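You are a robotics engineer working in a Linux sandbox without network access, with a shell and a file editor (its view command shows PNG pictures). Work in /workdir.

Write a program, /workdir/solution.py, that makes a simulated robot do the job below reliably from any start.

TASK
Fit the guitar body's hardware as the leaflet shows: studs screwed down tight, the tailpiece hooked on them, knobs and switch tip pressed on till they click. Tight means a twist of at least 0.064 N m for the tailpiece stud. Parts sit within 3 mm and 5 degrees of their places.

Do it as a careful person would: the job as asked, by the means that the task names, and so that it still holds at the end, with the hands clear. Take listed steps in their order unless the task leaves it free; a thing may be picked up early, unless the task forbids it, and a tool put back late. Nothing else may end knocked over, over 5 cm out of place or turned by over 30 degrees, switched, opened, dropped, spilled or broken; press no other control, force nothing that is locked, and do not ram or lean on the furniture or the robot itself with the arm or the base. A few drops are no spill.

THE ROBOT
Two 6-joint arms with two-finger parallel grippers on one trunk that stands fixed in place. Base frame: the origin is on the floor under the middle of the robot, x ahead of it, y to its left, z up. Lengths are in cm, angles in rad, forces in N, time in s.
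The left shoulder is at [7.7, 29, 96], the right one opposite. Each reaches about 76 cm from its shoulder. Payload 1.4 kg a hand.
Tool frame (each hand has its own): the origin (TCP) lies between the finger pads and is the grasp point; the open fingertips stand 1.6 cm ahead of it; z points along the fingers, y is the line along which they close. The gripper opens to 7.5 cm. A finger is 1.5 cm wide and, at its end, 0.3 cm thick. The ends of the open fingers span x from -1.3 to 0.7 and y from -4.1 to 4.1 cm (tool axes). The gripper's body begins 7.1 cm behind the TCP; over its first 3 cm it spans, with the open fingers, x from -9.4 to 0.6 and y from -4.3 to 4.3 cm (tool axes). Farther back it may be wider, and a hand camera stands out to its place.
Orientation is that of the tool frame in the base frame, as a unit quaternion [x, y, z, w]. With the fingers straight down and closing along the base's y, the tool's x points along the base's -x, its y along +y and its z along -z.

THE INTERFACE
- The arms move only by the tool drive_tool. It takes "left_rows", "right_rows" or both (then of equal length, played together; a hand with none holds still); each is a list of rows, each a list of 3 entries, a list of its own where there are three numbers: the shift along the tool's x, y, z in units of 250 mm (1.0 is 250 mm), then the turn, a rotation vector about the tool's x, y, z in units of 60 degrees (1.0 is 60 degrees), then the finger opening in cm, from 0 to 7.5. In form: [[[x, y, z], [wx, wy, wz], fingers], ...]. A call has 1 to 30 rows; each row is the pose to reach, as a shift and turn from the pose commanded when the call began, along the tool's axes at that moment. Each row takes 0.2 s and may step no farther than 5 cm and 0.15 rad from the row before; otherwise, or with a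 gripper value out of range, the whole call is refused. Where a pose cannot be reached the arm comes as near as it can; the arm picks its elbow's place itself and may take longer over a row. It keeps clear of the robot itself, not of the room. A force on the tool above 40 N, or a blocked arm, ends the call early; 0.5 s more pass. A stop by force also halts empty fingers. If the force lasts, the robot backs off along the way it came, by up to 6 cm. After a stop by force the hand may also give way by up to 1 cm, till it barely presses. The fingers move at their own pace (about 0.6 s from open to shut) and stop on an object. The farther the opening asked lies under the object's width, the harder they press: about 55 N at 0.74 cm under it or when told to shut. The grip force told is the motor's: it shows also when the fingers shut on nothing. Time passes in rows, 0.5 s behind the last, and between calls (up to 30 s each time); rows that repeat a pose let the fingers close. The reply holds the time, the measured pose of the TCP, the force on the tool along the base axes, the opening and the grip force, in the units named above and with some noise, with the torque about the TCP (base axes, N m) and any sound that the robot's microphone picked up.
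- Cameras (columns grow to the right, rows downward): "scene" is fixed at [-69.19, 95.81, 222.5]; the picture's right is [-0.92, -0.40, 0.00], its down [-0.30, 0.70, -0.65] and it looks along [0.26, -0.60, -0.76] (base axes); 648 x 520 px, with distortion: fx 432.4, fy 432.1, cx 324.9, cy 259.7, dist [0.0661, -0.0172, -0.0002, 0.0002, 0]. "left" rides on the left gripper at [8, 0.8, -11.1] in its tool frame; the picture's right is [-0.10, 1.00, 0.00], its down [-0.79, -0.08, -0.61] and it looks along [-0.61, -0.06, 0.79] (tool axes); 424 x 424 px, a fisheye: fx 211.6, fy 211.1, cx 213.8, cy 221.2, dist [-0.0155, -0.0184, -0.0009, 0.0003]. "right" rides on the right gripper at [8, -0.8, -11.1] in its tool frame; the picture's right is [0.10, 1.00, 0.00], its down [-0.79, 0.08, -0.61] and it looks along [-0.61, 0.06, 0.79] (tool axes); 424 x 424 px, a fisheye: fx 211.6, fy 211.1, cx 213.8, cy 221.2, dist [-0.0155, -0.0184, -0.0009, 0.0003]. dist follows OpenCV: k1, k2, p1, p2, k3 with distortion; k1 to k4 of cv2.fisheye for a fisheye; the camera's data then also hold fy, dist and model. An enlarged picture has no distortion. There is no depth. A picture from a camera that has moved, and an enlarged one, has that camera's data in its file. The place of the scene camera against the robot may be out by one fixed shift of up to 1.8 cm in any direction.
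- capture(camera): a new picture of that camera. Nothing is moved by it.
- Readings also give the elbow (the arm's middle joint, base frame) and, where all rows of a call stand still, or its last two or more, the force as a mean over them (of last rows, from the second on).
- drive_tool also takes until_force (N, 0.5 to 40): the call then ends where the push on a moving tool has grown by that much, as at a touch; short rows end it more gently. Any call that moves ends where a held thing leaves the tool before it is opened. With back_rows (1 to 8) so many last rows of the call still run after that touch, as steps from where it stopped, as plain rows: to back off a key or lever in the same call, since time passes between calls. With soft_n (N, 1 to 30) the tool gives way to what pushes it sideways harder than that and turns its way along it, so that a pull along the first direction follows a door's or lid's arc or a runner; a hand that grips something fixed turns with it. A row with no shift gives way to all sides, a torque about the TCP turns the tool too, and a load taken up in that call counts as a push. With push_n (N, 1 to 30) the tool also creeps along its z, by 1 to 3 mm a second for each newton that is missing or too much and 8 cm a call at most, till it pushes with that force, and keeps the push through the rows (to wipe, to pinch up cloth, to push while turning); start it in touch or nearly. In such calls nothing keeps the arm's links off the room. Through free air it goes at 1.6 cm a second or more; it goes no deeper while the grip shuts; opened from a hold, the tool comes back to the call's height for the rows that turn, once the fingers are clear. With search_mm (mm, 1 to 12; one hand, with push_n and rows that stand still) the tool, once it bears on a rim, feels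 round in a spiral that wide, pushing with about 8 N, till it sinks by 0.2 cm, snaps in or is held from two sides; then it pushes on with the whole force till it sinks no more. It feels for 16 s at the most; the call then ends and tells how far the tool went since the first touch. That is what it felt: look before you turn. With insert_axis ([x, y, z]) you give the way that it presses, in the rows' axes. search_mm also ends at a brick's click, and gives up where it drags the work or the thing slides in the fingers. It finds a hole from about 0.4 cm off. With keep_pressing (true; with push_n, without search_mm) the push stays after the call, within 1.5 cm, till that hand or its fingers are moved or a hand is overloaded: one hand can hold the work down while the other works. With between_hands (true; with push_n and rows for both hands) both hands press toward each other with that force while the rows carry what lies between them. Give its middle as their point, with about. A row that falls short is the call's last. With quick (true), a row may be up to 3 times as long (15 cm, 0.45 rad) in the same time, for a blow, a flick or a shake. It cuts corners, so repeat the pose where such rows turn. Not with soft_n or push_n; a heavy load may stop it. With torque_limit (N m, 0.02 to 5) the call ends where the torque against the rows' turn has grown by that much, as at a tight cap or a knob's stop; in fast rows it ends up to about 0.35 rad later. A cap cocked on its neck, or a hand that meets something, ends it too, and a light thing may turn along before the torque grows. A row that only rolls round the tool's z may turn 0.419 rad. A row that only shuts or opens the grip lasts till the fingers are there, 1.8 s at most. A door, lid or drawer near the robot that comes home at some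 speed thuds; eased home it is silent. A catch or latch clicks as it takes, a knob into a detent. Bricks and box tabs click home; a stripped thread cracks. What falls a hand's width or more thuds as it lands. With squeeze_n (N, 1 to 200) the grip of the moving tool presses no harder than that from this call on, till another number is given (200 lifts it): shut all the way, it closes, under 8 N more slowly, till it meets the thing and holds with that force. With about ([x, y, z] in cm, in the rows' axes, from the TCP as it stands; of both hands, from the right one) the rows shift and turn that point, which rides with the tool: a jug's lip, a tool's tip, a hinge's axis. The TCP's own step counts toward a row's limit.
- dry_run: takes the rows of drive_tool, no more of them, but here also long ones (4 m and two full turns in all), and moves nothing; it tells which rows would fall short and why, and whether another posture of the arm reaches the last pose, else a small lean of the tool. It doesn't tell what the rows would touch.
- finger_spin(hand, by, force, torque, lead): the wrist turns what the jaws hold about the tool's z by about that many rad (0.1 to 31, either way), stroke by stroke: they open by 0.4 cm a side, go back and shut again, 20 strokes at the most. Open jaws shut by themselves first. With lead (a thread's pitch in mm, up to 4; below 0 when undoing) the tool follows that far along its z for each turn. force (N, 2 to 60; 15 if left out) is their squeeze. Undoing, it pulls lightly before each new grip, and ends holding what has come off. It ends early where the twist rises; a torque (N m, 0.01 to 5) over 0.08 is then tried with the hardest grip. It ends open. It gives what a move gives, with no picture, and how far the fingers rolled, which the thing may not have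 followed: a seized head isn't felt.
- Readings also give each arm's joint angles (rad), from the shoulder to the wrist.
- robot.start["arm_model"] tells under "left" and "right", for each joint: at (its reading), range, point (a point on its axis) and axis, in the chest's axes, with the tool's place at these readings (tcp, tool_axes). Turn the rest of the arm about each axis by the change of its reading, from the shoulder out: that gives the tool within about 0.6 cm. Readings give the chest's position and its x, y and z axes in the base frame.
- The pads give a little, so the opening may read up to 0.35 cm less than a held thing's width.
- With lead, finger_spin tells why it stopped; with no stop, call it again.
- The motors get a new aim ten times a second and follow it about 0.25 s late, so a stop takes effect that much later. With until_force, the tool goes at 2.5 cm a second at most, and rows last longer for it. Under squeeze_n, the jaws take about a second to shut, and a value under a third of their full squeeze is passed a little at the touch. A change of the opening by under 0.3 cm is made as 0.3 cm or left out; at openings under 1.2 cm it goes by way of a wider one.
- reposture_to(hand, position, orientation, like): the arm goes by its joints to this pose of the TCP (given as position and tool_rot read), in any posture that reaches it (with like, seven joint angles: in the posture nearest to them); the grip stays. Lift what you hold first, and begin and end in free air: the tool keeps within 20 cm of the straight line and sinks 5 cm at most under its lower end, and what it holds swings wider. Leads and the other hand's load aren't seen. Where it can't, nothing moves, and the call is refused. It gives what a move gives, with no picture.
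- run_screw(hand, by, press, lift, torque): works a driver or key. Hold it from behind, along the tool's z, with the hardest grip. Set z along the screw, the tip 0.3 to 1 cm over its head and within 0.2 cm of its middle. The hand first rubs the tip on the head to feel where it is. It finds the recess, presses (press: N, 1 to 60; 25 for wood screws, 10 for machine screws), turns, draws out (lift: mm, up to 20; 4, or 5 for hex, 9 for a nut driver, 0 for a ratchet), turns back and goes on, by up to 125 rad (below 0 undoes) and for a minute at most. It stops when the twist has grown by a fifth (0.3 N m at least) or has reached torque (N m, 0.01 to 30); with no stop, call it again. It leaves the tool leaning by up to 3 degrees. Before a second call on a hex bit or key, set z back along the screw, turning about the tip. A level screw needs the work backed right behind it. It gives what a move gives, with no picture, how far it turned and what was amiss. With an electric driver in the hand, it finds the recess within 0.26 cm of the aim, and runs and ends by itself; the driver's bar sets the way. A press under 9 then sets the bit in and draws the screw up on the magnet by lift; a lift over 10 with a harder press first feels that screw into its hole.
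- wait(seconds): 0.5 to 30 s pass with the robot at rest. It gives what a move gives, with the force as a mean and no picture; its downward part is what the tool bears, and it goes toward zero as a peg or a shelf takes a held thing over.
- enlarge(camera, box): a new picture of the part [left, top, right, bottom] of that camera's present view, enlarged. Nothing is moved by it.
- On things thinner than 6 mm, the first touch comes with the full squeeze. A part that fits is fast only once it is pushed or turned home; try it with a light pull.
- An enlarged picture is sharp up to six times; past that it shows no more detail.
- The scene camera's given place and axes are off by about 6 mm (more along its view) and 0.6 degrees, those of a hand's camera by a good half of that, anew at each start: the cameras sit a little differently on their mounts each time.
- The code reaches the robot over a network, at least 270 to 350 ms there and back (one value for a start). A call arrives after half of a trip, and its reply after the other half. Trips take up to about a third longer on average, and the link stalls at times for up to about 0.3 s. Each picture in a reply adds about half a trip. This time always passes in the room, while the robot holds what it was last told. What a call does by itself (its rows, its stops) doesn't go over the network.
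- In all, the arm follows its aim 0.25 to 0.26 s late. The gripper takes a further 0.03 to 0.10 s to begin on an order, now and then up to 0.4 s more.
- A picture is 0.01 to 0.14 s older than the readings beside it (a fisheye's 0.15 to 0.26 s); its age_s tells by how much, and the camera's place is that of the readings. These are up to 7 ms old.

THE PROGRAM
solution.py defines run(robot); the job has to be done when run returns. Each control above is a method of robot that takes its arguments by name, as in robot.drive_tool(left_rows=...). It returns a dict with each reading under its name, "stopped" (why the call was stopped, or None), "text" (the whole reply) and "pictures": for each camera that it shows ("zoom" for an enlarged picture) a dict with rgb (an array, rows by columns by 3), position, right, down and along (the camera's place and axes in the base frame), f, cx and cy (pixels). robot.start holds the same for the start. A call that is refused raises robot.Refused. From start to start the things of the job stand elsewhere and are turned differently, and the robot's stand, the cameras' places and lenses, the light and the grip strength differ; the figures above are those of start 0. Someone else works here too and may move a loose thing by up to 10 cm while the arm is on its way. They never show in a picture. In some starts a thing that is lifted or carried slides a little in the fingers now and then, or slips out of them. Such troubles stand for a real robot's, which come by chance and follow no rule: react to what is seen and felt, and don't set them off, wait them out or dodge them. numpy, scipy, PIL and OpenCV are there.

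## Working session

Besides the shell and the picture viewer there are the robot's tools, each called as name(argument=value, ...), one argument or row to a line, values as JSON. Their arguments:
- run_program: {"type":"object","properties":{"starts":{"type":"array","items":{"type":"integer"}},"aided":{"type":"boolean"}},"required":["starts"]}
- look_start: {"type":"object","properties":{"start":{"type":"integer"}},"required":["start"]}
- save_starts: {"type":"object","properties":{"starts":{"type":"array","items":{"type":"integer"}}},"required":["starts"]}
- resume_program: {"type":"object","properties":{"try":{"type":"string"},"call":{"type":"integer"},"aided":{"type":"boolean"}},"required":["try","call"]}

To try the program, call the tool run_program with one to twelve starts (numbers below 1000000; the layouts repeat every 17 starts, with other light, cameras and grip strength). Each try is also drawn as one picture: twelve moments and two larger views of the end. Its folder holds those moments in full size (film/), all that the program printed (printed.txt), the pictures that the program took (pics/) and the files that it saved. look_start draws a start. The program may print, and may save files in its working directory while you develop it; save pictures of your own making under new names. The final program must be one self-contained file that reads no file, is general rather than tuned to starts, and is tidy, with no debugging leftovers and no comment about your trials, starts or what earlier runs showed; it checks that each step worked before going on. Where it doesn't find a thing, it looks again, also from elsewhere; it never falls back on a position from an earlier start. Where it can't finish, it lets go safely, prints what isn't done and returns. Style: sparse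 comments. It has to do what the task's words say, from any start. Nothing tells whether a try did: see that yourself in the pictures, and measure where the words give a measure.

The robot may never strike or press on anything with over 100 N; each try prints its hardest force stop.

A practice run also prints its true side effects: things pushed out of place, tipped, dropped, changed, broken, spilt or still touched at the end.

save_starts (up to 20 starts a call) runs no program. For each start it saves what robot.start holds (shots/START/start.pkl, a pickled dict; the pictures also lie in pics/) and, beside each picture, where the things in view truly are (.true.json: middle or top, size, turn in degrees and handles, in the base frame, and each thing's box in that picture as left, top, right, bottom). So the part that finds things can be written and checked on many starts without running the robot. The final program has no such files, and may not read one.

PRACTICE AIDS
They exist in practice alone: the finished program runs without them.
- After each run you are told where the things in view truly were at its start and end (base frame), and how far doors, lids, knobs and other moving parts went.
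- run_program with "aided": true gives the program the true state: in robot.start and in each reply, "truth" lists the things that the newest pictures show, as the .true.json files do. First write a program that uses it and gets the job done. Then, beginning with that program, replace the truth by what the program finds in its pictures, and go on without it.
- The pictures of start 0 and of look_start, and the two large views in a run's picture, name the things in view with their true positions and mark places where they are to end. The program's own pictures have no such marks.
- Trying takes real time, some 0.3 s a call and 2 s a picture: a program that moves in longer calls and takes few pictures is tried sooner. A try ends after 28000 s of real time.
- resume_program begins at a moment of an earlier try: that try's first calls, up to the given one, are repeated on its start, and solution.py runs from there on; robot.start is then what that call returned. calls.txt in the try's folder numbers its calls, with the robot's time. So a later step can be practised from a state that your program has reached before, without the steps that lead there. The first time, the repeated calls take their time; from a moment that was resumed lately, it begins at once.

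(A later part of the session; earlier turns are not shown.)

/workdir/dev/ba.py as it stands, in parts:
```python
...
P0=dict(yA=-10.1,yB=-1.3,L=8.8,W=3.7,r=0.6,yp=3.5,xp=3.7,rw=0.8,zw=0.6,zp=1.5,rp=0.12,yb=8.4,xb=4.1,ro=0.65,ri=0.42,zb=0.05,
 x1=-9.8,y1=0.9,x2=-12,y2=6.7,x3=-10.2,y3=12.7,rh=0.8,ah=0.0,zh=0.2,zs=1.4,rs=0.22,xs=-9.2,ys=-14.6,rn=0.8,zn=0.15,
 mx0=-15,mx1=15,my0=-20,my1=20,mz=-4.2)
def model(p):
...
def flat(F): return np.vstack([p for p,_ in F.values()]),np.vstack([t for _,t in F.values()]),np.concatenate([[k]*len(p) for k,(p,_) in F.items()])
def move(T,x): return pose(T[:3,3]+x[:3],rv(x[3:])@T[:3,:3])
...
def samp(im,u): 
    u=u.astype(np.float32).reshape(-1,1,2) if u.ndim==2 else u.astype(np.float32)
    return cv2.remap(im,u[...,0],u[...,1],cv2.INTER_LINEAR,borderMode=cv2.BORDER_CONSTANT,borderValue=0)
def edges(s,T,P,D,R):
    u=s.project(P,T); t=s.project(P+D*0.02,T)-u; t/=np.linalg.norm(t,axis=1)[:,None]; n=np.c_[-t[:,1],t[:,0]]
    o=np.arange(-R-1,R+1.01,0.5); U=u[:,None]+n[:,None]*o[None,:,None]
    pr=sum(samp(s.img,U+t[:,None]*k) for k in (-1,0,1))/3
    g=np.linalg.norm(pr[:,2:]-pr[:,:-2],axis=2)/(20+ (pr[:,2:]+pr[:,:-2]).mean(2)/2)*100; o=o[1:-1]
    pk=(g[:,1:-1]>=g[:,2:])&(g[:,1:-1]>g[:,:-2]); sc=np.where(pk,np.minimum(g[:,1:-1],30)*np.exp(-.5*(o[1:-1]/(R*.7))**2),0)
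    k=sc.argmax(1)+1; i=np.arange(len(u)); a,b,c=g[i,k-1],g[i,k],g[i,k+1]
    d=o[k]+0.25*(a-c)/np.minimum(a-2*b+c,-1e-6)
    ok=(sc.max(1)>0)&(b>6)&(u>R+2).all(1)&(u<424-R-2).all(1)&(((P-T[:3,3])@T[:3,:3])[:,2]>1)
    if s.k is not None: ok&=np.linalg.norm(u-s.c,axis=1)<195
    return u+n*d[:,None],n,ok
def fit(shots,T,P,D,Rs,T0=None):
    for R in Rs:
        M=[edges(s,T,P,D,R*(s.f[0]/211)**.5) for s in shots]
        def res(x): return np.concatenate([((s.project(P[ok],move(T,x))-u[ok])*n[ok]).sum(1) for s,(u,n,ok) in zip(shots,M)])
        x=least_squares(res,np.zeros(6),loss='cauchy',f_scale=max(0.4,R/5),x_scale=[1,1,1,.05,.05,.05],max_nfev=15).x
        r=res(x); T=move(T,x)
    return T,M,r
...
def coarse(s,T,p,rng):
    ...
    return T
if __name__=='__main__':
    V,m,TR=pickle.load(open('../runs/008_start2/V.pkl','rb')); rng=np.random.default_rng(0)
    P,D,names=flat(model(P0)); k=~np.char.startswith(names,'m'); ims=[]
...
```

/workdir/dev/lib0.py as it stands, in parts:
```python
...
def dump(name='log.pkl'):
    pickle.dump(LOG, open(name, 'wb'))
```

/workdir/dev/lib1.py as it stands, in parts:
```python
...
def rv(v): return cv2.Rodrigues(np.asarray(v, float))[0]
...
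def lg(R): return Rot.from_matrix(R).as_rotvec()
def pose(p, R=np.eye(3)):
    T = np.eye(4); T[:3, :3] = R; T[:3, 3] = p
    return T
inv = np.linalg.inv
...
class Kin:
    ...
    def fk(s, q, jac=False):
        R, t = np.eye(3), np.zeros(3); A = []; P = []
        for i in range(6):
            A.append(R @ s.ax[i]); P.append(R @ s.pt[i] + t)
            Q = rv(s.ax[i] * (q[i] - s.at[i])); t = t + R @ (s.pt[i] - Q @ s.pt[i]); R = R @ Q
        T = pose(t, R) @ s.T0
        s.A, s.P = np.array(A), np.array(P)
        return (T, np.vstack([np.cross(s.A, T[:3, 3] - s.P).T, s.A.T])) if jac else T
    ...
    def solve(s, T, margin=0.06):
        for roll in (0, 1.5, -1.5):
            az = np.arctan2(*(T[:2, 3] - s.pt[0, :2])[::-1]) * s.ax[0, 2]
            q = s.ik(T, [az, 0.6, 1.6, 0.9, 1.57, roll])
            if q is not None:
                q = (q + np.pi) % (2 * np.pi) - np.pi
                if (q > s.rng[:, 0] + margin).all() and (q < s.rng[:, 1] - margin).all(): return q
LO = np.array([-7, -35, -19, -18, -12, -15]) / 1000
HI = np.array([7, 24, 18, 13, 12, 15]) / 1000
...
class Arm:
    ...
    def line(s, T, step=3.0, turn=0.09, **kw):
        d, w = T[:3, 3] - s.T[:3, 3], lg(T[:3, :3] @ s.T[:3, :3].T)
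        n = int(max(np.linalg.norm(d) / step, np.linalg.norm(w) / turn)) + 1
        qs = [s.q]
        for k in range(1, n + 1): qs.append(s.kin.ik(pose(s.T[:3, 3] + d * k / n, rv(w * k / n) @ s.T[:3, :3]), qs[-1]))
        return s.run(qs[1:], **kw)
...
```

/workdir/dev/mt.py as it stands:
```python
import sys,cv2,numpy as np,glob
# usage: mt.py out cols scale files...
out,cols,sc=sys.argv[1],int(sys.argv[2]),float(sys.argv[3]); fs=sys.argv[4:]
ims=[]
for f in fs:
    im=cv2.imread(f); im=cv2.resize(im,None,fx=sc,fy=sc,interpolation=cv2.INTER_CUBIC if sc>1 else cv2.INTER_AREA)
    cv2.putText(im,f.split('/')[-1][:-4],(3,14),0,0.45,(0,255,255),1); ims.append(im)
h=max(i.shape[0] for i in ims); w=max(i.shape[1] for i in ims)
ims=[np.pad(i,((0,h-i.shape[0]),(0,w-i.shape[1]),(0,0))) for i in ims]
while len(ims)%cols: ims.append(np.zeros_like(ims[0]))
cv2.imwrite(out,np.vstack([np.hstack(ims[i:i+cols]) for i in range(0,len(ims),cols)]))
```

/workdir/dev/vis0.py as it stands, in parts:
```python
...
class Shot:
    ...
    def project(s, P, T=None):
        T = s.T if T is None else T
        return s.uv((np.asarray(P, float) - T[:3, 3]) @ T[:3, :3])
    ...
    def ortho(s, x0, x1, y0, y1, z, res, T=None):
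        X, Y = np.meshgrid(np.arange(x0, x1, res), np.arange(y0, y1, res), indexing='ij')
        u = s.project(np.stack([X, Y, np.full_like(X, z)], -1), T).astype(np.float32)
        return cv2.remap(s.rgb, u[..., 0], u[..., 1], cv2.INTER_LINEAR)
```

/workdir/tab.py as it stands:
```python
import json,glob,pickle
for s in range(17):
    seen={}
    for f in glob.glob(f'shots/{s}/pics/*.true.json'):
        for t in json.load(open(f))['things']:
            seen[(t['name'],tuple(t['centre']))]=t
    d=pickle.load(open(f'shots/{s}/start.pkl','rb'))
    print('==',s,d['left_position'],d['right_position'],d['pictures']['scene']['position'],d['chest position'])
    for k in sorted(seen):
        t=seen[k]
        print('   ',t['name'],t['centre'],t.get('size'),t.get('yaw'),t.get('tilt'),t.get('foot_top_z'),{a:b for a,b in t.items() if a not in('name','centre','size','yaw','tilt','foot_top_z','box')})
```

View /workdir/dev/m.png

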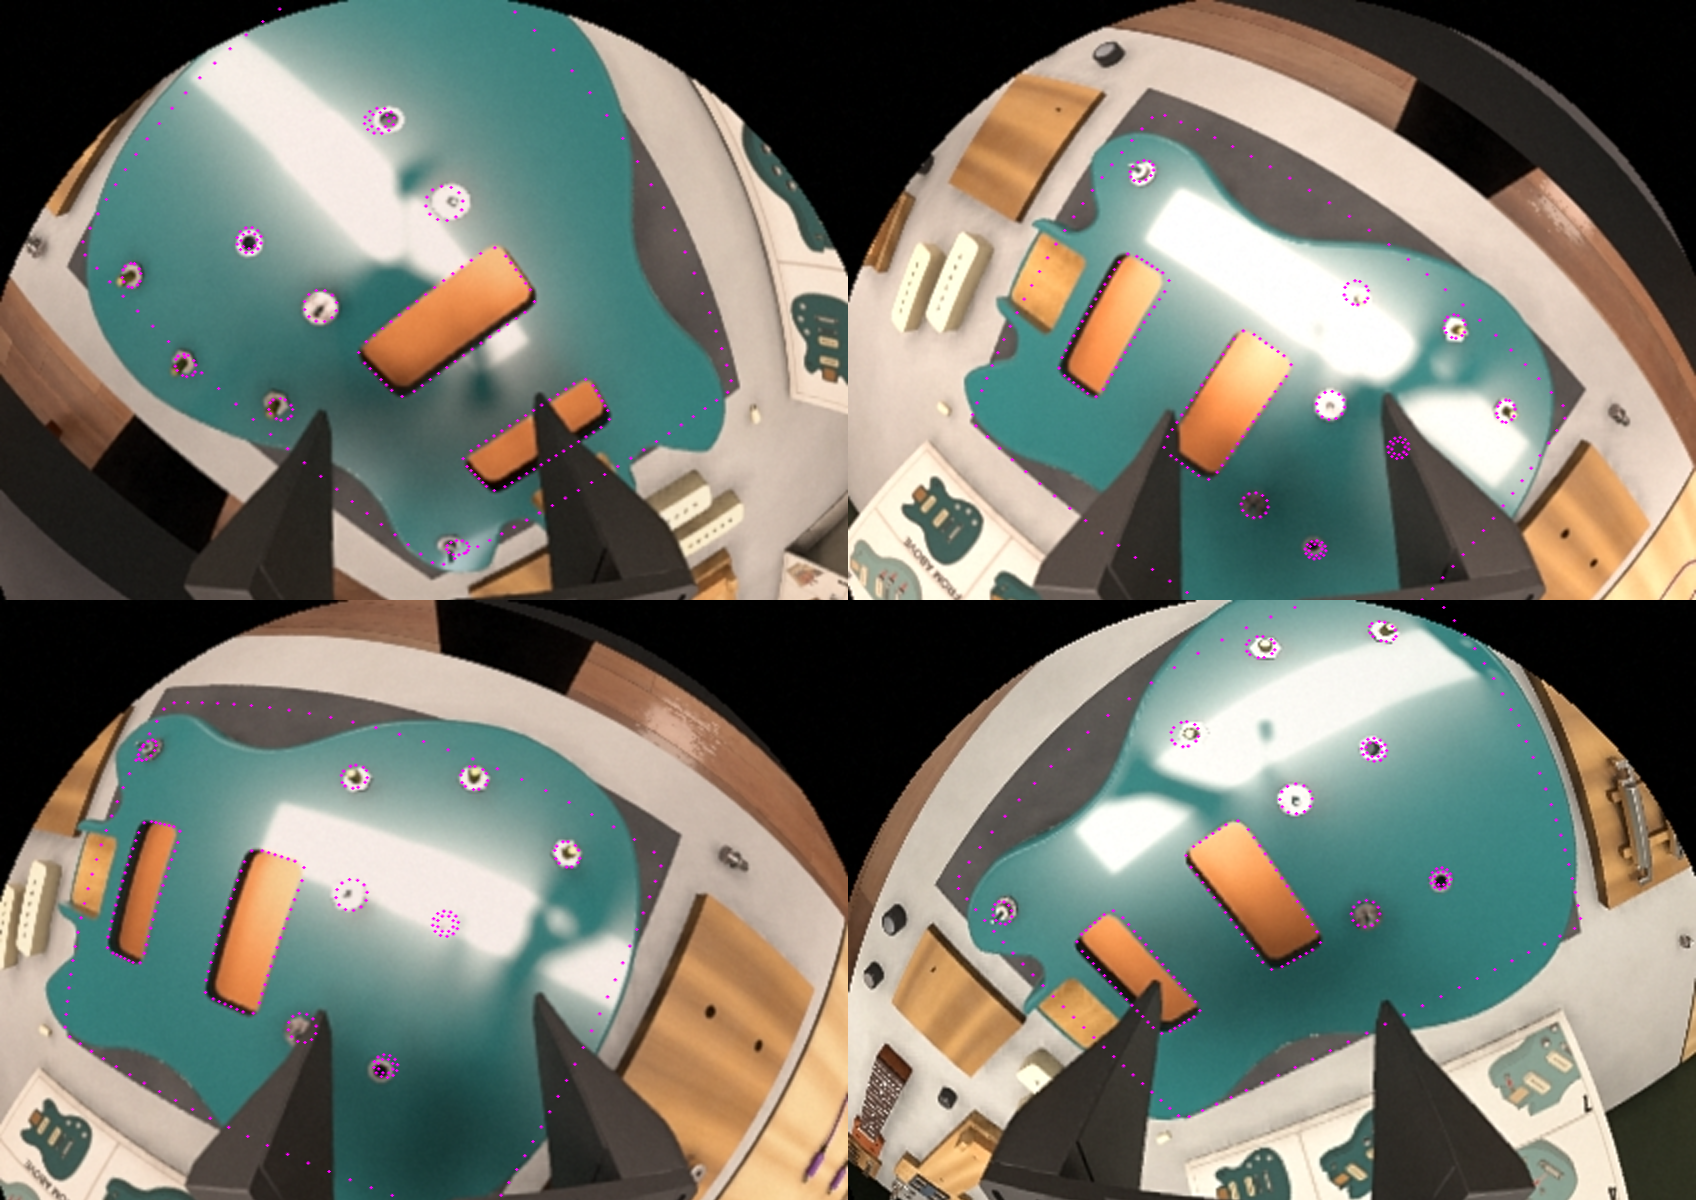

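```bash
cd /workdir/dev; cat > ba2.py <<'E'
from ba import *
import scipy.sparse as sp
def load(path):
    V,m,TR=pickle.load(open(path,'rb')); rng=np.random.default_rng(0); out=[]
    P,D,names=flat(model(P0)); k=~np.char.startswith(names,'m')
    for side in ('left','right'):
        E=np.eye(4)
        for v in V:
            if v['side']!=side: continue
            s,z=Shot(v['f']),Shot(v['z']); best=None
            for Ei in (E,np.eye(4)):
                T=coarse(s,Ei@pose(-v['B'])@s.T,P0,rng); T,M,r=fit([s],T,P[k],D[k],[4,3,2])
                sc=(abs(r)<.8).sum()
                if best is None or sc>best[0]: best=(sc,T)
            T=best[1]; E=T@inv(pose(-v['B'])@s.T); v.update(shots=[s,z],Tc=T); out.append(v)
    return out,m
def bundle(V,p,keys,R,use):
    P,D,names=flat(model(p)); k=use(names)
    Ms=[[edges(s,v['Tc'],P[k],D[k],R*(s.f[0]/211)**.5) for s in v['shots']] for v in V]
    for it in range(4):
        P=flat(model(p))[0][k]; dP=[(flat(model({**p,a:p[a]+1e-3}))[0][k]-P)/1e-3 for a in keys]
        H=np.zeros((len(keys),)*2); g=np.zeros(len(keys)); keep=[]; rs=[]
        for v,M in zip(V,Ms):
            f=lambda P,T: np.concatenate([((s.project(P[ok],T)-u[ok])*n[ok]).sum(1) for s,(u,n,ok) in zip(v['shots'],M)])
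            r=f(P,v['Tc']); A=np.array([(f(P,move(v['Tc'],e*1e-4))-r)/1e-4 for e in np.eye(6)]).T
            Bm=np.array([(f(P+d*1e-3,v['Tc'])-r)/1e-3 for d in dP]).T
            w=1/(1+(r/(R/4))**2)**2; Ai=inv(A.T@(A*w[:,None])+np.eye(6)*1e-3); AB=A.T@(Bm*w[:,None]); Ar=A.T@(r*w)
            H+=Bm.T@(Bm*w[:,None])-AB.T@Ai@AB; g+=Bm.T@(r*w)-AB.T@Ai@Ar; keep.append((Ai,AB,Ar)); rs.append(r); v['n']=(abs(r)<.7).sum(); v['N']=len(r)
        dx=-np.linalg.solve(H+np.eye(len(keys))*1,g)
        for a,d in zip(keys,dx): p[a]+=d
        for v,(Ai,AB,Ar) in zip(V,keep): v['Tc']=move(v['Tc'],-Ai@(Ar+AB@dx))
    print(R,np.median(abs(np.concatenate(rs))))
if __name__=='__main__':
    V,m=load('../runs/008_start2/V.pkl'); p=dict(P0)
    keys=[a for a in p if a[0]!='m' and a not in('yA','yb','zp','rp','zs','rs')]
    body=lambda n:~np.char.startswith(n,'m')
    for R in (4,4,3,3,2,2,2): bundle(V,p,keys,R,body)
    print({a:round(b,3) for a,b in p.items()}); print([(v['n'],v['N']) for v in V])
    pickle.dump((V,m,p),open('ba2.pkl','wb'))
E
time python3 ba2.py | sed 's/np.float64//g; s/np.int64//g'
```

```text
4 0.6176210129577653
4 0.5273950142210122
3 0.42148075229536375
3 0.36901644052224647
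2 0.3275778883870912
2 0.3247901113975228
2 0.3176585358669945
{'yA': -10.1, 'yB': (-1.04), 'L': (8.91), 'W': (3.686), 'r': (0.744), 'yp': (3.684), 'xp': (3.794), 'rw': (0.806), 'zw': (0.706), 'zp': 1.5, 'rp': 0.12, 'yb': 8.4, 'xb': (4.206), 'ro': (0.646), 'ri': (0.373), 'zb': (0.092), 'x1': (-9.67), 'y1': (1.283), 'x2': (-11.514), 'y2': (6.981), 'x3': (-9.86), 'y3': (12.523), 'rh': (0.751), 'ah': (0.004), 'zh': (0.275), 'zs': 1.4, 'rs': 0.22, 'xs': (-9.385), 'ys': (-14.257), 'rn': (0.648), 'zn': (0.025), 'mx0': -15, 'mx1': 15, 'my0': -20, 'my1': 20, 'mz': -4.2}
[((185), 269), ((93), 118), ((183), 267), ((161), 167), ((167), 290), ((244), 359), ((206), 297), ((199), 270), ((204), 288), ((81), 85), ((163), 175), ((175), 185), ((199), 257), ((160), 248), ((230), 285), ((151), 270), ((253), 359), ((171), 212), ((232), 265), ((243), 314), ((214), 277), ((207), 279), ((166), 235), ((234), 292), ((133), 231), ((169), 272), ((198), 255), ((198), 248), ((177), 254), ((119), 212), ((176), 236), ((217), 267), ((228), 339), ((248), 332), ((216), 308), ((214), 275), ((164), 236), ((231), 274), ((218), 278), ((215), 226), ((236), 301), ((216), 226), ((179), 265), ((128), 192)]
real	0m13.892s
user	0m13.431s
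sys	0m0.648s
```

```bash
cd /workdir/dev; cat > ba3.py <<'E'
from ba2 import *
V,m,p=pickle.load(open('ba2.pkl','rb'))
for a in p:
    if a[0]!='m' and a!='ah': p[a]*=0.975
for v in V: v['Tc'][:3,3]*=0.975
P,D,names=flat(model(p)); k=~np.char.startswith(names,'m')
out=[]
for v in V:
    s,z=v['shots']; T,M,r=fit([s],v['Tc'],P[k],D[k],[2,2])
    u,n,ok=edges(z,T,P[k],D[k],5); rr=((z.project(P[k],T)-u)*n).sum(1)
    f=lambda x:(rr+n@x)[ok]; x=least_squares(f,[0,0],loss='cauchy',f_scale=.5).x
    out.append(np.r_[np.median(abs(r)),x,z.f[0],np.median(abs(f(x))),(z.T[:3,3]-s.T[:3,3]),np.degrees(lg(z.T[:3,:3]@s.T[:3,:3].T))])
out=np.array(out); print(out[::3]); print(np.median(out,0))
E
python3 ba3.py
```

```text
[[  0.331   1.635   1.947 548.1     0.373   0.01    0.01   -0.01    0.009   0.005   0.002]
 [  0.119  -0.023   0.948 201.7     0.407   0.      0.      0.     -0.002  -0.001   0.009]
 [  0.257   1.324   2.419 516.2     0.237  -0.01    0.      0.      0.002   0.004   0.003]
 [  0.201  -0.197   0.889 219.2     0.457   0.      0.      0.      0.001  -0.      0.005]
 [  0.171   0.517   1.588 618.5     0.248   0.      0.      0.01   -0.001   0.003   0.002]
 [  0.286   2.38    3.193 626.7     0.472   0.      0.01   -0.01    0.003   0.009   0.006]
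 [  0.14    0.333   1.152 453.5     0.469   0.     -0.01    0.     -0.003  -0.006  -0.006]
 [  0.145   1.148   1.    329.9     0.201   0.      0.01    0.     -0.005   0.      0.002]
 [  0.501   1.371   1.342 587.4     0.844   0.     -0.01    0.01    0.001  -0.006  -0.001]
 [  0.194   0.832   1.767 557.3     0.489   0.01    0.      0.      0.006  -0.006  -0.001]
 [  0.266   1.712   1.906 575.2     0.32    0.      0.      0.01   -0.      0.     -0.003]
 [  0.243   0.364   1.652 473.5     0.367   0.     -0.01    0.     -0.008   0.01    0.007]
 [  0.262   1.357   2.118 537.9     0.413  -0.01    0.      0.     -0.009   0.007   0.007]
 [  0.108   0.006  -0.032  98.9     0.141   0.01    0.      0.01    0.002  -0.005  -0.001]
 [  0.301   0.368   1.092 483.9     0.86   -0.01    0.      0.      0.002  -0.      0.004]]
[  0.238   0.988   1.553 513.4     0.378   0.      0.      0.      0.     -0.002  -0.001]
```

```bash
cd /workdir/dev; cat > ba3.py <<'E'
from ba2 import *
import copy
V0,m,p0=pickle.load(open('ba2.pkl','rb'))
for a in p0:
    if a[0]!='m' and a!='ah': p0[a]*=0.975
for v in V0: v['Tc'][:3,3]*=0.975
body=lambda n:~np.char.startswith(n,'m')
keys=[a for a in p0 if a[0]!='m' and a not in('yA','yb','zp','rp','zs','rs')]
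for a,b in ((-.5,0),(-.7,-.5),(-.5,-.5)):
    V=copy.deepcopy(V0); p=dict(p0)
    for v in V: v['shots'][0].c+=a; v['shots'][1].c+=b
    for R in (3,2,2,1.5): bundle(V,p,keys,R,body)
    print(a,b,{a:round(float(b),3) for a,b in p.items()})
pickle.dump((V,m,p),open('ba3.pkl','wb'))
P,D,names=flat(model(p)); k=body(names); out=[]
for v in V:
    s,z=v['shots']; T,M,r=fit([s],v['Tc'],P[k],D[k],[2,2])
    u,n,ok=edges(z,T,P[k],D[k],5); rr=((z.project(P[k],T)-u)*n).sum(1)
    f=lambda x:(rr+n@x)[ok]; x=least_squares(f,[0,0],loss='cauchy',f_scale=.5).x
    out.append(np.r_[np.median(abs(r)),x,z.f[0],np.median(abs(f(x)))])
print(np.median(out,0))
ims=[]
for i in (8,12,13,18,31,37):
    v=V[i]; im=v['shots'][0].ortho(-25,25,-28,28,-4.2,0.1,v['Tc'])[:,:,::-1].copy()
    for k in range(0,600,50): cv2.line(im,(k+30,0),(k+30,500),(0,255,255) if k==250 else (90,90,0),1); cv2.line(im,(0,k),(560,k),(0,255,255) if k==250 else (90,90,0),1)
    ims.append(im)
cv2.imwrite('m.png',np.vstack([np.hstack(ims[i:i+3]) for i in range(0,6,3)]))
E
python3 ba3.py
```

```text
3 0.2691453615068461
2 0.24533863981296578
2 0.2388158680737008
1.5 0.2298093394331887
-0.5 0 {'yA': -9.848, 'yB': -1.027, 'L': 8.709, 'W': 3.596, 'r': 0.724, 'yp': 3.581, 'xp': 3.711, 'rw': 0.784, 'zw': 0.71, 'zp': 1.462, 'rp': 0.117, 'yb': 8.19, 'xb': 4.114, 'ro': 0.633, 'ri': 0.362, 'zb': 0.105, 'x1': -9.446, 'y1': 1.216, 'x2': -11.231, 'y2': 6.771, 'x3': -9.634, 'y3': 12.183, 'rh': 0.736, 'ah': -0.018, 'zh': 0.345, 'zs': 1.365, 'rs': 0.214, 'xs': -9.201, 'ys': -13.912, 'rn': 0.618, 'zn': -0.047, 'mx0': -15.0, 'mx1': 15.0, 'my0': -20.0, 'my1': 20.0, 'mz': -4.2}
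3 0.27825539107931563
2 0.24485045780408538
2 0.23841587444604528
1.5 0.22701737995757243
-0.7 -0.5 {'yA': -9.848, 'yB': -1.026, 'L': 8.711, 'W': 3.596, 'r': 0.726, 'yp': 3.583, 'xp': 3.711, 'rw': 0.785, 'zw': 0.708, 'zp': 1.462, 'rp': 0.117, 'yb': 8.19, 'xb': 4.114, 'ro': 0.632, 'ri': 0.361, 'zb': 0.102, 'x1': -9.445, 'y1': 1.213, 'x2': -11.226, 'y2': 6.767, 'x3': -9.629, 'y3': 12.176, 'rh': 0.735, 'ah': -0.018, 'zh': 0.349, 'zs': 1.365, 'rs': 0.214, 'xs': -9.222, 'ys': -13.893, 'rn': 0.632, 'zn': -0.084, 'mx0': -15.0, 'mx1': 15.0, 'my0': -20.0, 'my1': 20.0, 'mz': -4.2}
3 0.2923783259462037
2 0.26561003987346515
2 0.2641560868288829
1.5 0.25193297650956176
-0.5 -0.5 {'yA': -9.848, 'yB': -1.021, 'L': 8.704, 'W': 3.596, 'r': 0.725, 'yp': 3.586, 'xp': 3.709, 'rw': 0.786, 'zw': 0.701, 'zp': 1.462, 'rp': 0.117, 'yb': 8.19, 'xb': 4.111, 'ro': 0.633, 'ri': 0.359, 'zb': 0.1, 'x1': -9.454, 'y1': 1.212, 'x2': -11.224, 'y2': 6.78, 'x3': -9.624, 'y3': 12.185, 'rh': 0.735, 'ah': -0.025, 'zh': 0.32, 'zs': 1.365, 'rs': 0.214, 'xs': -9.217, 'ys': -13.918, 'rn': 0.627, 'zn': -0.099, 'mx0': -15.0, 'mx1': 15.0, 'my0': -20.0, 'my1': 20.0, 'mz': -4.2}
[  0.219   0.389   0.843 513.4     0.366]
```

View /workdir/dev/m.png

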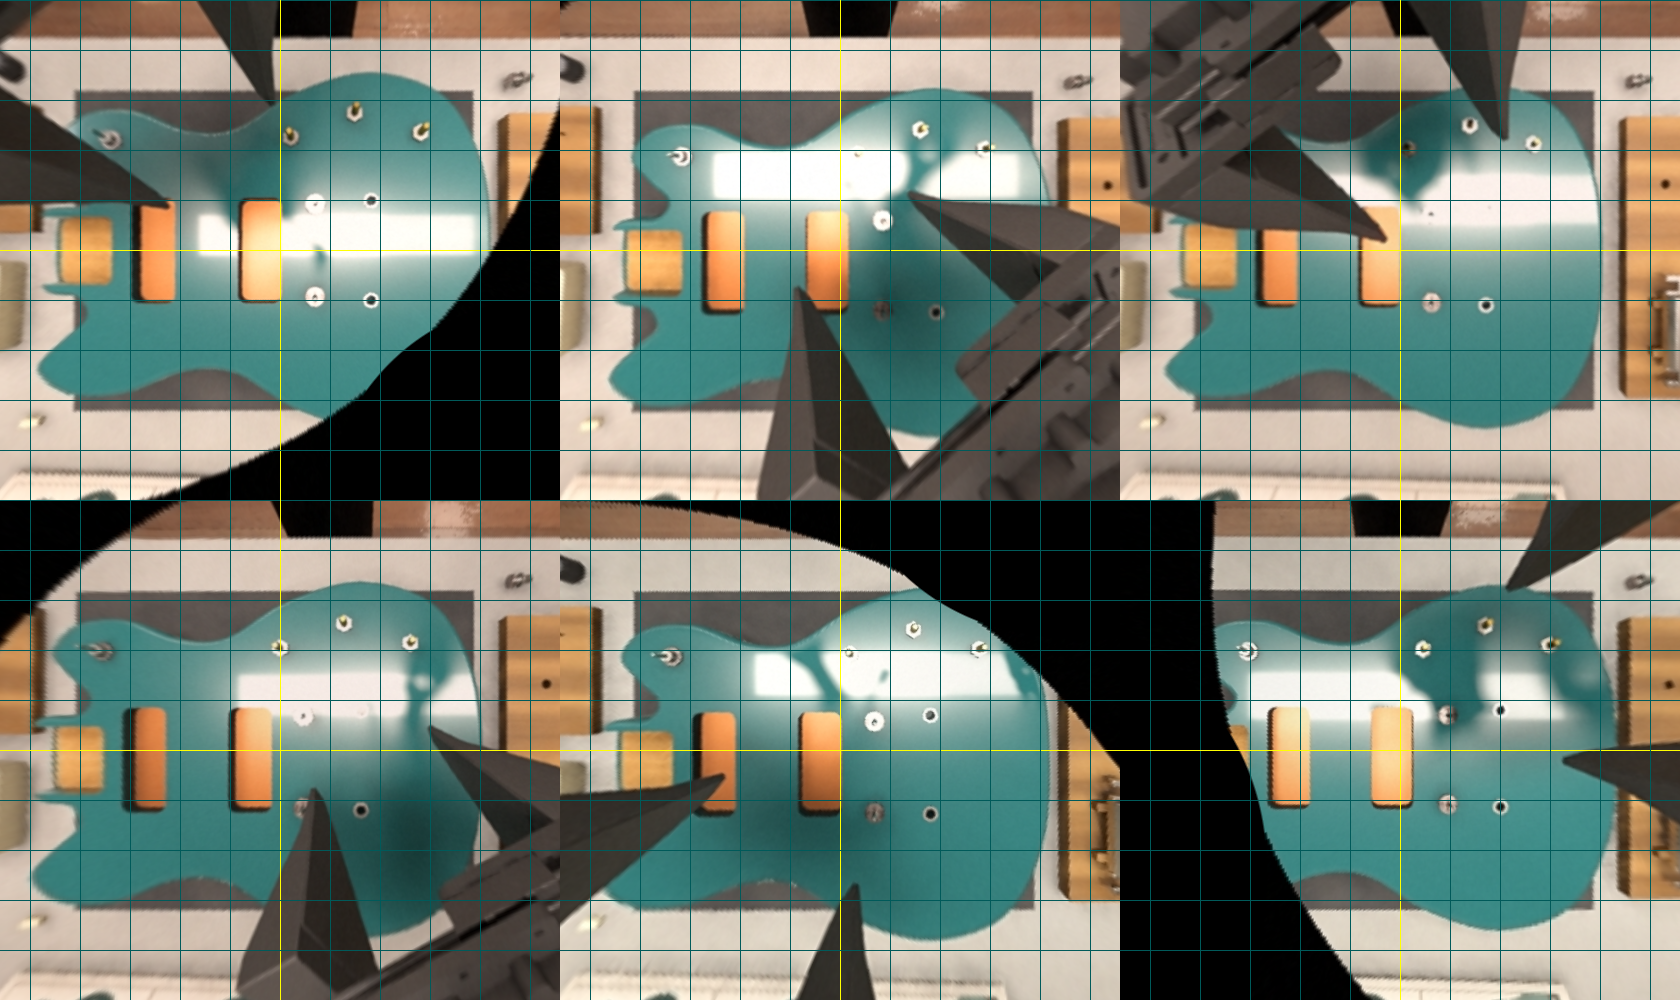

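```bash
cd /workdir/dev; python3 - <<'E'
import re
s=open('ba.py').read()
s=s.replace("    if s.k is not None: ok&=","""    mat=P[:,2]<-3
    if mat.any():
        c=u+n*d[:,None]; A,Bq=samp(s.img,c+2.5*n)[:,0],samp(s.img,c-2.5*n)[:,0]; gr=lambda a:(np.abs(a[:,0]-a[:,1])<.17*a[:,1]+3)&(np.abs(a[:,2]-a[:,1])<.2*a[:,1]+3)
        ok&=~mat|(gr(A)&gr(Bq)&(np.maximum(A[:,1],Bq[:,1])>1.4*np.minimum(A[:,1],Bq[:,1]))&(np.minimum(A[:,1],Bq[:,1])>.2*np.maximum(A[:,1],Bq[:,1])))
    if s.k is not None: ok&=""")
open('ba.py','w').write(s)
E
cat > ba4.py <<'E'
from ba2 import *
import ba
V,m,p=pickle.load(open('ba3.pkl','rb'))
for v in V: v['shots'][1].c+=.5; v['Tc'][1,3]+=.6
for a in 'yA yB yp yb y1 y2 y3 ys'.split(): p[a]+=.6
p.update(mx0=-16,mx1=16,my0=-20,my1=20,zn=.15,rn=.75)
keys=[a for a in p if a not in('my0','my1','zp','rp','zs','rs')]
al=lambda n:np.ones(len(n),bool)
for R in (3,3,2,2,1.5): bundle(V,p,keys,R,al)
print({a:round(float(b),3) for a,b in p.items()})
pickle.dump((V,m,p),open('ba4_2.pkl','wb'))
ba.P0.update(p)
V,m=load('../runs/008_start15/V.pkl')
for v in V: v['shots'][0].c-=.5
for R in (3,3,2,2,1.5): bundle(V,p,keys,R,al)
print({a:round(float(b),3) for a,b in p.items()}); print([int(v['n']) for v in V])
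pickle.dump((V,m,p),open('ba4_15.pkl','wb'))
E
python3 ba4.py
cat > ke.py <<'E'
from ba2 import *
def grav(K,q):
    T=K.fk(q); A,P=K.A,K.P
    ms=[(1,(P[1]+P[2])/2,1.47),(2,(P[2]+P[3])/2,.98),(3,(P[3]+P[4])/2,.47),(4,(P[4]+P[5])/2,.4),(5,P[5]+(T[:3,:3]@[1,0,3]),.7)]
    return np.array([sum(A[j]@np.cross(c-P[j],[0,0,-9.81*m])/100 for l,c,m in ms if l>=j) for j in range(6)])
if __name__=='__main__':
  for st in (2,15):
    V,m,p=pickle.load(open(f'ba4_{st}.pkl','rb'))
    for side in ('left','right'):
        K=Kin(m[side]); W=[v for v in V if v['side']==side and v['n']>90]; B=W[0]['B'].copy(); B[2]=74.2-p['mz']; mount=W[0]['mount']
        for v in W: v['g']=grav(K,v['q']); v['s']=(v['qc']-v['q']-(HI+LO)/2)/((HI-LO)/2)
        for name,use in (('mount+offs',12),('+grav',18),('+play',24)):
            def res(x):
                x=np.r_[x,np.zeros(24-len(x))]; out=[]
                for v in W:
                    T=K.fk(v['q']+x[6:12]+x[12:18]*v['g']+x[18:24]*v['s'])@mount@pose(x[:3],rv(x[3:6]))@inv(mount); Tt=pose(B)@v['Tc']@inv(mount)
                    out.append(np.r_[(T[:3,3]-Tt[:3,3]),np.degrees(lg(T[:3,:3]@Tt[:3,:3].T))])
                return np.array(out)
            x=least_squares(lambda x:np.r_[(res(x)*[3,3,3,1,1,1]).ravel(),x*.1],np.zeros(use),loss='soft_l1',f_scale=.3).x
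            print(st,side,len(W),name,'raw',res(np.zeros(12)).std(0) if use==12 else '','res',res(x).std(0))
        print('  mount',x[:3],np.degrees(x[3:6]),'\n  offs',x[6:12]*1000,'\n  grav',x[12:18]*1000,'\n  play',x[18:]*1000)
E
python3 ke.py
```

```text
3 0.2454940320970578
3 0.24433292058338257
2 0.22557631529442612
2 0.2253045122317558
1.5 0.21778805715246474
{'yA': -9.233, 'yB': -0.401, 'L': 8.722, 'W': 3.6, 'r': 0.724, 'yp': 4.214, 'xp': 3.716, 'rw': 0.785, 'zw': 0.712, 'zp': 1.462, 'rp': 0.117, 'yb': 8.832, 'xb': 4.12, 'ro': 0.634, 'ri': 0.361, 'zb': 0.109, 'x1': -9.469, 'y1': 1.843, 'x2': -11.248, 'y2': 7.408, 'x3': -9.647, 'y3': 12.833, 'rh': 0.737, 'ah': -0.029, 'zh': 0.342, 'zs': 1.365, 'rs': 0.214, 'xs': -9.03, 'ys': -13.061, 'rn': 0.581, 'zn': 0.368, 'mx0': -15.98, 'mx1': 15.969, 'my0': -20.0, 'my1': 20.0, 'mz': -4.201}
3 0.3032853943398436
3 0.2644101438709745
2 0.2390941323538155
2 0.23425416962515666
1.5 0.22398363649860145
{'yA': -9.213, 'yB': -0.393, 'L': 8.703, 'W': 3.594, 'r': 0.734, 'yp': 4.216, 'xp': 3.707, 'rw': 0.788, 'zw': 0.707, 'zp': 1.462, 'rp': 0.117, 'yb': 8.824, 'xb': 4.108, 'ro': 0.633, 'ri': 0.321, 'zb': 0.118, 'x1': -9.437, 'y1': 1.857, 'x2': -11.216, 'y2': 7.411, 'x3': -9.617, 'y3': 12.814, 'rh': 0.719, 'ah': -0.009, 'zh': 0.33, 'zs': 1.365, 'rs': 0.214, 'xs': -9.033, 'ys': -12.887, 'rn': 0.488, 'zn': 0.401, 'mx0': -15.97, 'mx1': 15.983, 'my0': -20.0, 'my1': 20.0, 'mz': -4.228}
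[259, 150, 266, 259, 130, 290, 321, 269, 269, 241, 236, 41, 298, 122, 226, 232, 269, 211, 207, 243, 324, 221, 275, 253, 242, 300, 241, 236, 230, 308, 272, 291, 158, 245, 244, 238, 283, 267, 276, 260, 240, 349, 265, 308]
2 left 22 mount+offs raw [0.293 0.311 0.248 0.586 0.668 0.497] res [0.097 0.223 0.124 0.42  0.419 0.324]
2 left 22 +grav raw  res [0.093 0.215 0.077 0.482 0.397 0.318]
2 left 22 +play raw  res [0.062 0.201 0.073 0.529 0.37  0.24 ]
  mount [-0.005  0.066 -0.448] [ 0.058  0.274 -0.29 ] 
  offs [ 36.999 -51.314  59.443 -74.182  48.004 -29.221] 
  grav [  -0.       2.261   -1.218    2.824    1.905 1921.159] 
  play [-3.402 -0.498 -0.643 -0.569 -1.611 -3.063]
2 right 22 mount+offs raw [0.445 0.34  0.444 0.985 1.361 1.013] res [0.364 0.263 0.251 1.287 1.813 0.624]
2 right 22 +grav raw  res [0.345 0.265 0.158 1.445 1.713 0.627]
2 right 22 +play raw  res [0.328 0.281 0.163 1.462 1.692 0.67 ]
  mount [-0.004 -0.09   0.626] [ 0.126  0.176 -0.685] 
  offs [ 35.556 -68.647   4.985 -57.226  61.393  74.74 ] 
  grav [ -0.      3.367   7.58    3.134  27.362 208.554] 
  play [-2.428 -1.501 -1.027  0.552 -2.232 -1.415]
15 left 21 mount+offs raw [0.345 0.281 0.171 0.717 0.672 0.387] res [0.127 0.208 0.139 0.449 0.42  0.31 ]
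15 left 21 +grav raw  res [0.102 0.2   0.097 0.481 0.391 0.309]
15 left 21 +play raw  res [0.077 0.144 0.07  0.528 0.368 0.275]
  mount [-0.004  0.232 -0.247] [ 0.012 -1.133  0.959] 
  offs [-13.141  50.532 -27.359  46.209   1.901  38.886] 
  grav [   0.      -1.747   -3.271   13.307  -11.67  -986.134] 
  play [-2.942 -2.44  -0.72  -0.02  -1.841 -2.527]
15 right 22 mount+offs raw [0.105 0.254 0.142 0.694 0.383 0.356] res [0.129 0.132 0.109 0.132 0.136 0.115]
15 right 22 +grav raw  res [0.128 0.115 0.099 0.168 0.146 0.122]
15 right 22 +play raw  res [0.073 0.09  0.054 0.158 0.13  0.114]
  mount [-0.021  0.991 -0.319] [-0.298 -0.484  0.507] 
  offs [  5.446  33.42  -64.337  18.663  31.538 -49.996] 
  grav [  0.     -0.285   7.088  -5.192 -17.366 182.925] 
  play [-2.941 -2.127 -1.809 -1.547 -0.875 -1.202]
```

```bash
cd /workdir/dev; cat > ke2.py <<'E'
from ke import *
for st in (2,15):
    V,m,p=pickle.load(open(f'ba4_{st}.pkl','rb'))
    for side in ('left','right'):
        K=Kin(m[side]); W=[v for v in V if v['side']==side and v['n']>120]; B=W[0]['B'].copy(); B[2]=78.4; mount=W[0]['mount']
        qm=np.mean([v['q'] for v in W],0)
        for v in W: v['g']=grav(K,v['q'])*[0,1,1,1,1,0]; v['s']=np.clip((v['qc']-v['q']-(HI+LO)/2)/((HI-LO)/2),-1,1)
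        for name in ('o','op','opg','opgl','opglb','opgb'):
            def res(x):
                out=[]
                for v in W:
                    q=v['q']+x[6:12]+x[12:18]*v['g']*('g' in name)+x[18:24]*v['s']*('p' in name)+x[24:30]*(v['q']-qm)*('l' in name)
                    T=K.fk(q)@mount@pose(x[:3],rv(x[3:6]))@inv(mount); Tt=pose(B+x[30:33]*('b' in name),rv(x[33:36]*('b' in name)))@v['Tc']@inv(mount)
                    out.append(np.r_[(T[:3,3]-Tt[:3,3]),np.degrees(lg(T[:3,:3]@Tt[:3,:3].T))])
                return np.array(out)
            x=least_squares(lambda x:np.r_[(res(x)*[3,3,3,1,1,1]).ravel(),x*.3],np.zeros(36),loss='cauchy',f_scale=.2,max_nfev=25).x
            print(st,side,len(W),name,'res',1.48*np.median(abs(res(x)),0))
            if name=='opglb':print('  mount',x[:3],np.degrees(x[3:6]),'offs',np.round(x[6:12]*1000),'\n  grav',x[12:18]*1000,'play',x[18:24]*1000,'\n  lin',x[24:30]*1000,'base',x[30:33],np.degrees(x[33:]))
E
python3 ke2.py
```

```text
2 left 20 o res [0.072 0.175 0.097 0.344 0.301 0.305]
2 left 20 op res [0.07  0.123 0.116 0.336 0.34  0.172]
2 left 20 opg res [0.031 0.175 0.053 0.203 0.194 0.245]
2 left 20 opgl res [0.045 0.108 0.066 0.353 0.21  0.168]
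2 left 20 opglb res [0.061 0.045 0.044 0.085 0.099 0.107]
  mount [-0.008 -0.243 -0.247] [-0.019 -0.219 -0.176] offs [ 30.   7.  -4. -42.  37. -43.] 
  grav [ 0.     0.178 -0.217  2.534 -2.474  0.   ] play [-3.615 -0.837  0.167 -0.732 -1.385 -1.773] 
  lin [ 5.08   4.531  0.138 -7.21  -5.916  0.051] base [ 0.338 -0.305 -0.459] [ 0.097  1.091 -0.995]
2 left 20 opgb res [0.037 0.062 0.044 0.079 0.076 0.13 ]
2 right 22 o res [0.214 0.241 0.2   0.392 0.199 0.218]
2 right 22 op res [0.137 0.283 0.144 0.254 0.153 0.135]
2 right 22 opg res [0.07  0.204 0.1   0.437 0.195 0.128]
2 right 22 opgl res [0.116 0.248 0.099 0.253 0.209 0.137]
2 right 22 opglb res [0.072 0.169 0.084 0.149 0.1   0.092]
  mount [0.005 0.03  0.038] [ 0.173  0.465 -0.868] offs [ 31.  -6.  23. -31.  53.  60.] 
  grav [ 0.     1.675 -6.339  4.384 16.683  0.   ] play [-4.403 -1.779  0.131  0.829 -1.322 -1.398] 
  lin [ 14.079   0.574  -5.039 -11.944   6.542  -0.896] base [ 0.004  0.002 -0.001] [-0.294  1.326  0.943]
2 right 22 opgb res [0.077 0.093 0.041 0.112 0.163 0.132]
15 left 21 o res [0.101 0.132 0.159 0.173 0.265 0.236]
15 left 21 op res [0.144 0.116 0.169 0.156 0.275 0.116]
15 left 21 opg res [0.04  0.12  0.06  0.167 0.241 0.147]
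15 left 21 opgl res [0.061 0.069 0.066 0.154 0.218 0.152]
15 left 21 opglb res [0.025 0.037 0.03  0.131 0.079 0.074]
  mount [-0.003  0.296 -0.254] [-0.085 -0.82   0.658] offs [-18.  12. -14.  41.  -8.  41.] 
  grav [  0.     -0.311   0.598  10.433 -12.958  -0.   ] play [-3.189 -2.095 -0.703 -0.773 -1.767 -1.945] 
  lin [-3.167  4.551  2.373  1.96  -5.386  0.485] base [-0.568  0.187  0.251] [-0.533  0.263  0.831]
15 left 21 opgb res [0.034 0.035 0.036 0.146 0.086 0.078]
15 right 22 o res [0.125 0.075 0.092 0.115 0.108 0.149]
15 right 22 op res [0.085 0.08  0.079 0.063 0.098 0.102]
15 right 22 opg res [0.144 0.103 0.056 0.151 0.109 0.068]
15 right 22 opgl res [0.026 0.058 0.044 0.099 0.112 0.073]
15 right 22 opglb res [0.047 0.039 0.034 0.106 0.069 0.069]
  mount [-0.008  0.085  0.093] [-0.571 -0.437  0.168] offs [  2.  -4.  -0.   7.  24. -41.] 
  grav [-0.     0.902 -2.395 20.588 29.497 -0.   ] play [-2.948 -1.85  -0.138 -0.615 -1.058 -1.529] 
  lin [-2.777 11.082 16.227 16.564  8.867 -0.175] base [-0.011 -0.012 -0.004] [ 0.853 -0.239 -0.308]
15 right 22 opgb res [0.039 0.027 0.019 0.076 0.075 0.06 ]
```

```bash
cd /workdir/dev
cat > db.py <<'E'
from ke import *
for st in (2,15):
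    V,m,TR=pickle.load(open(f'../runs/008_start{st}/V.pkl','rb'))
    for side in ('left','right'):
        K=Kin(m[side]); W=[t for t in TR if t['side']==side]
        G=np.array([grav(K,t['q']) for t in W]); X=np.array([t['qc']-t['q'] for t in W])*1000; Dq=np.array([t['q']-t['q0'] for t in W])*1000
        print(st,side)
        for j in range(6):
            o=''
            for sg in (1,-1):
                for lo,hi in ((3,30),(100,1e4)):
                    k=(Dq[:,j]*sg>=lo)&(Dq[:,j]*sg<hi)
                    if k.sum()>1: o+=' | %+d n%2d %6.1f sd%4.1f'%(sg,k.sum(),np.median(X[k,j]),X[k,j].std())
                    else: o+=' |'+' '*20
                k=Dq[:,j]*sg>=3
                if j in(1,2): o+=' slope %.1f'%np.polyfit(G[k,j],X[k,j],1)[0]
            print('  ',j,o)
        print('   g',G.min(0),G.max(0))
E
python3 db.py
```

```text
2 left
   0  | +1 n 7    6.2 sd 1.4 | +1 n 8    4.8 sd 1.8 | -1 n 9   -3.0 sd 1.9 | -1 n11   -4.9 sd 3.1
   1  | +1 n 8   21.8 sd 5.1 | +1 n 8   23.0 sd 4.1 slope 2.7 | -1 n10  -31.4 sd 5.4 | -1 n 9  -28.8 sd 5.3 slope -3.4
   2  | +1 n10    9.3 sd 4.5 | +1 n10   12.4 sd 4.5 slope 6.4 | -1 n 4  -19.1 sd 4.5 | -1 n 8  -18.4 sd 5.0 slope 11.9
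   3  | +1 n 5   12.9 sd 3.6 | +1 n 9   14.4 sd 4.0 | -1 n11  -12.8 sd 5.4 | -1 n10  -16.8 sd 3.3
   4  | +1 n11   19.5 sd 5.2 | +1 n 9   17.8 sd 1.7 | -1 n11  -11.1 sd 3.6 | -1 n10  -14.1 sd 5.1
   5  | +1 n 8   15.2 sd 2.6 | +1 n13   16.3 sd 8.9 | -1 n 9  -14.6 sd 2.8 | -1 n11  -16.3 sd 5.7
   g [ 0.     6.294  4.683 -0.284 -0.272 -0.001] [ 0.    12.583  5.783  0.818  0.267  0.005]
2 right
   0  | +1 n 7    5.0 sd 2.1 | +1 n 6    6.3 sd 1.5 | -1 n 7   -2.8 sd 2.3 | -1 n 9   -3.6 sd 2.2
   1  | +1 n10   21.3 sd 3.6 | +1 n 8   24.5 sd 2.7 slope 0.9 | -1 n 7  -30.8 sd 4.3 | -1 n10  -28.4 sd 6.7 slope -2.2
   2  | +1 n10   17.5 sd 5.6 | +1 n10   16.8 sd 4.3 slope -4.6 | -1 n 8  -16.4 sd 4.0 | -1 n 9  -22.0 sd 6.9 slope 7.0
   3  | +1 n 9    8.4 sd 2.7 | +1 n 8   12.1 sd 7.0 | -1 n 6  -13.4 sd 4.4 | -1 n10  -12.6 sd 3.8
   4  | +1 n13   13.0 sd 5.0 | +1 n 7   16.2 sd 2.4 | -1 n 9  -10.7 sd 7.4 | -1 n 8  -14.4 sd 3.6
   5  | +1 n 8   11.5 sd 2.7 | +1 n12   14.3 sd 2.2 | -1 n 5  -11.5 sd 3.8 | -1 n12  -11.0 sd 8.1
   g [ 0.     6.234  4.591 -0.316 -0.277 -0.001] [ 0.    12.067  5.345  0.755  0.201  0.002]
15 left
   0  | +1 n10    6.2 sd 4.2 | +1 n 7    8.2 sd 2.3 | -1 n 8  -10.1 sd 1.2 | -1 n12   -9.2 sd 2.1
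   1  | +1 n10   17.4 sd 5.1 | +1 n 8   20.8 sd 3.9 slope 1.5 | -1 n 7  -26.2 sd 4.2 | -1 n 9  -26.9 sd 6.2 slope -2.9
   2  | +1 n 5   11.5 sd 6.2 | +1 n12   14.1 sd 5.3 slope 5.5 | -1 n 7  -19.4 sd 5.6 | -1 n 9  -19.1 sd10.0 slope 14.7
   3  | +1 n 8   12.4 sd 4.2 | +1 n10   12.2 sd 5.9 | -1 n11   -8.3 sd 2.1 | -1 n11  -14.7 sd 5.3
   4  | +1 n12   15.1 sd 4.4 | +1 n 7   18.1 sd 3.0 | -1 n11  -13.0 sd 4.1 | -1 n12  -14.9 sd 4.5
   5  | +1 n 6    9.9 sd 4.1 | +1 n14   11.2 sd 9.8 | -1 n 8   -8.6 sd 1.9 | -1 n12  -12.0 sd 6.4
   g [ 0.     6.283  4.738 -0.067 -0.272 -0.001] [ 0.    12.315  5.7    0.792  0.263  0.006]
15 right
   0  | +1 n 7    6.4 sd 2.8 | +1 n 6    3.8 sd 0.9 | -1 n10   -5.2 sd 2.5 | -1 n 7   -6.6 sd 4.8
   1  | +1 n 7   25.6 sd22.7 | +1 n 6   26.1 sd 4.1 slope 1.8 | -1 n 6  -36.5 sd 7.7 | -1 n 7  -31.3 sd 4.3 slope -1.9
   2  | +1 n 9    1.3 sd12.4 | +1 n 9    9.7 sd 8.1 slope -9.5 | -1 n 8  -17.9 sd21.4 | -1 n 8  -14.5 sd11.3 slope 11.0
   3  | +1 n 9    9.1 sd10.2 | +1 n 9   11.1 sd 6.6 | -1 n11  -12.6 sd 5.1 | -1 n12   -9.5 sd 7.2
   4  | +1 n11   16.4 sd 2.2 | +1 n 9   16.8 sd 3.7 | -1 n12  -13.4 sd 4.4 | -1 n 9  -11.8 sd 3.3
   5  | +1 n 7   11.2 sd 3.6 | +1 n11   12.5 sd 2.2 | -1 n 7  -12.8 sd 2.3 | -1 n 7  -13.0 sd 2.9
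   g [ 0.     6.364  5.169  0.074 -0.2   -0.001] [ 0.    13.255  5.905  0.862  0.187  0.001]
```

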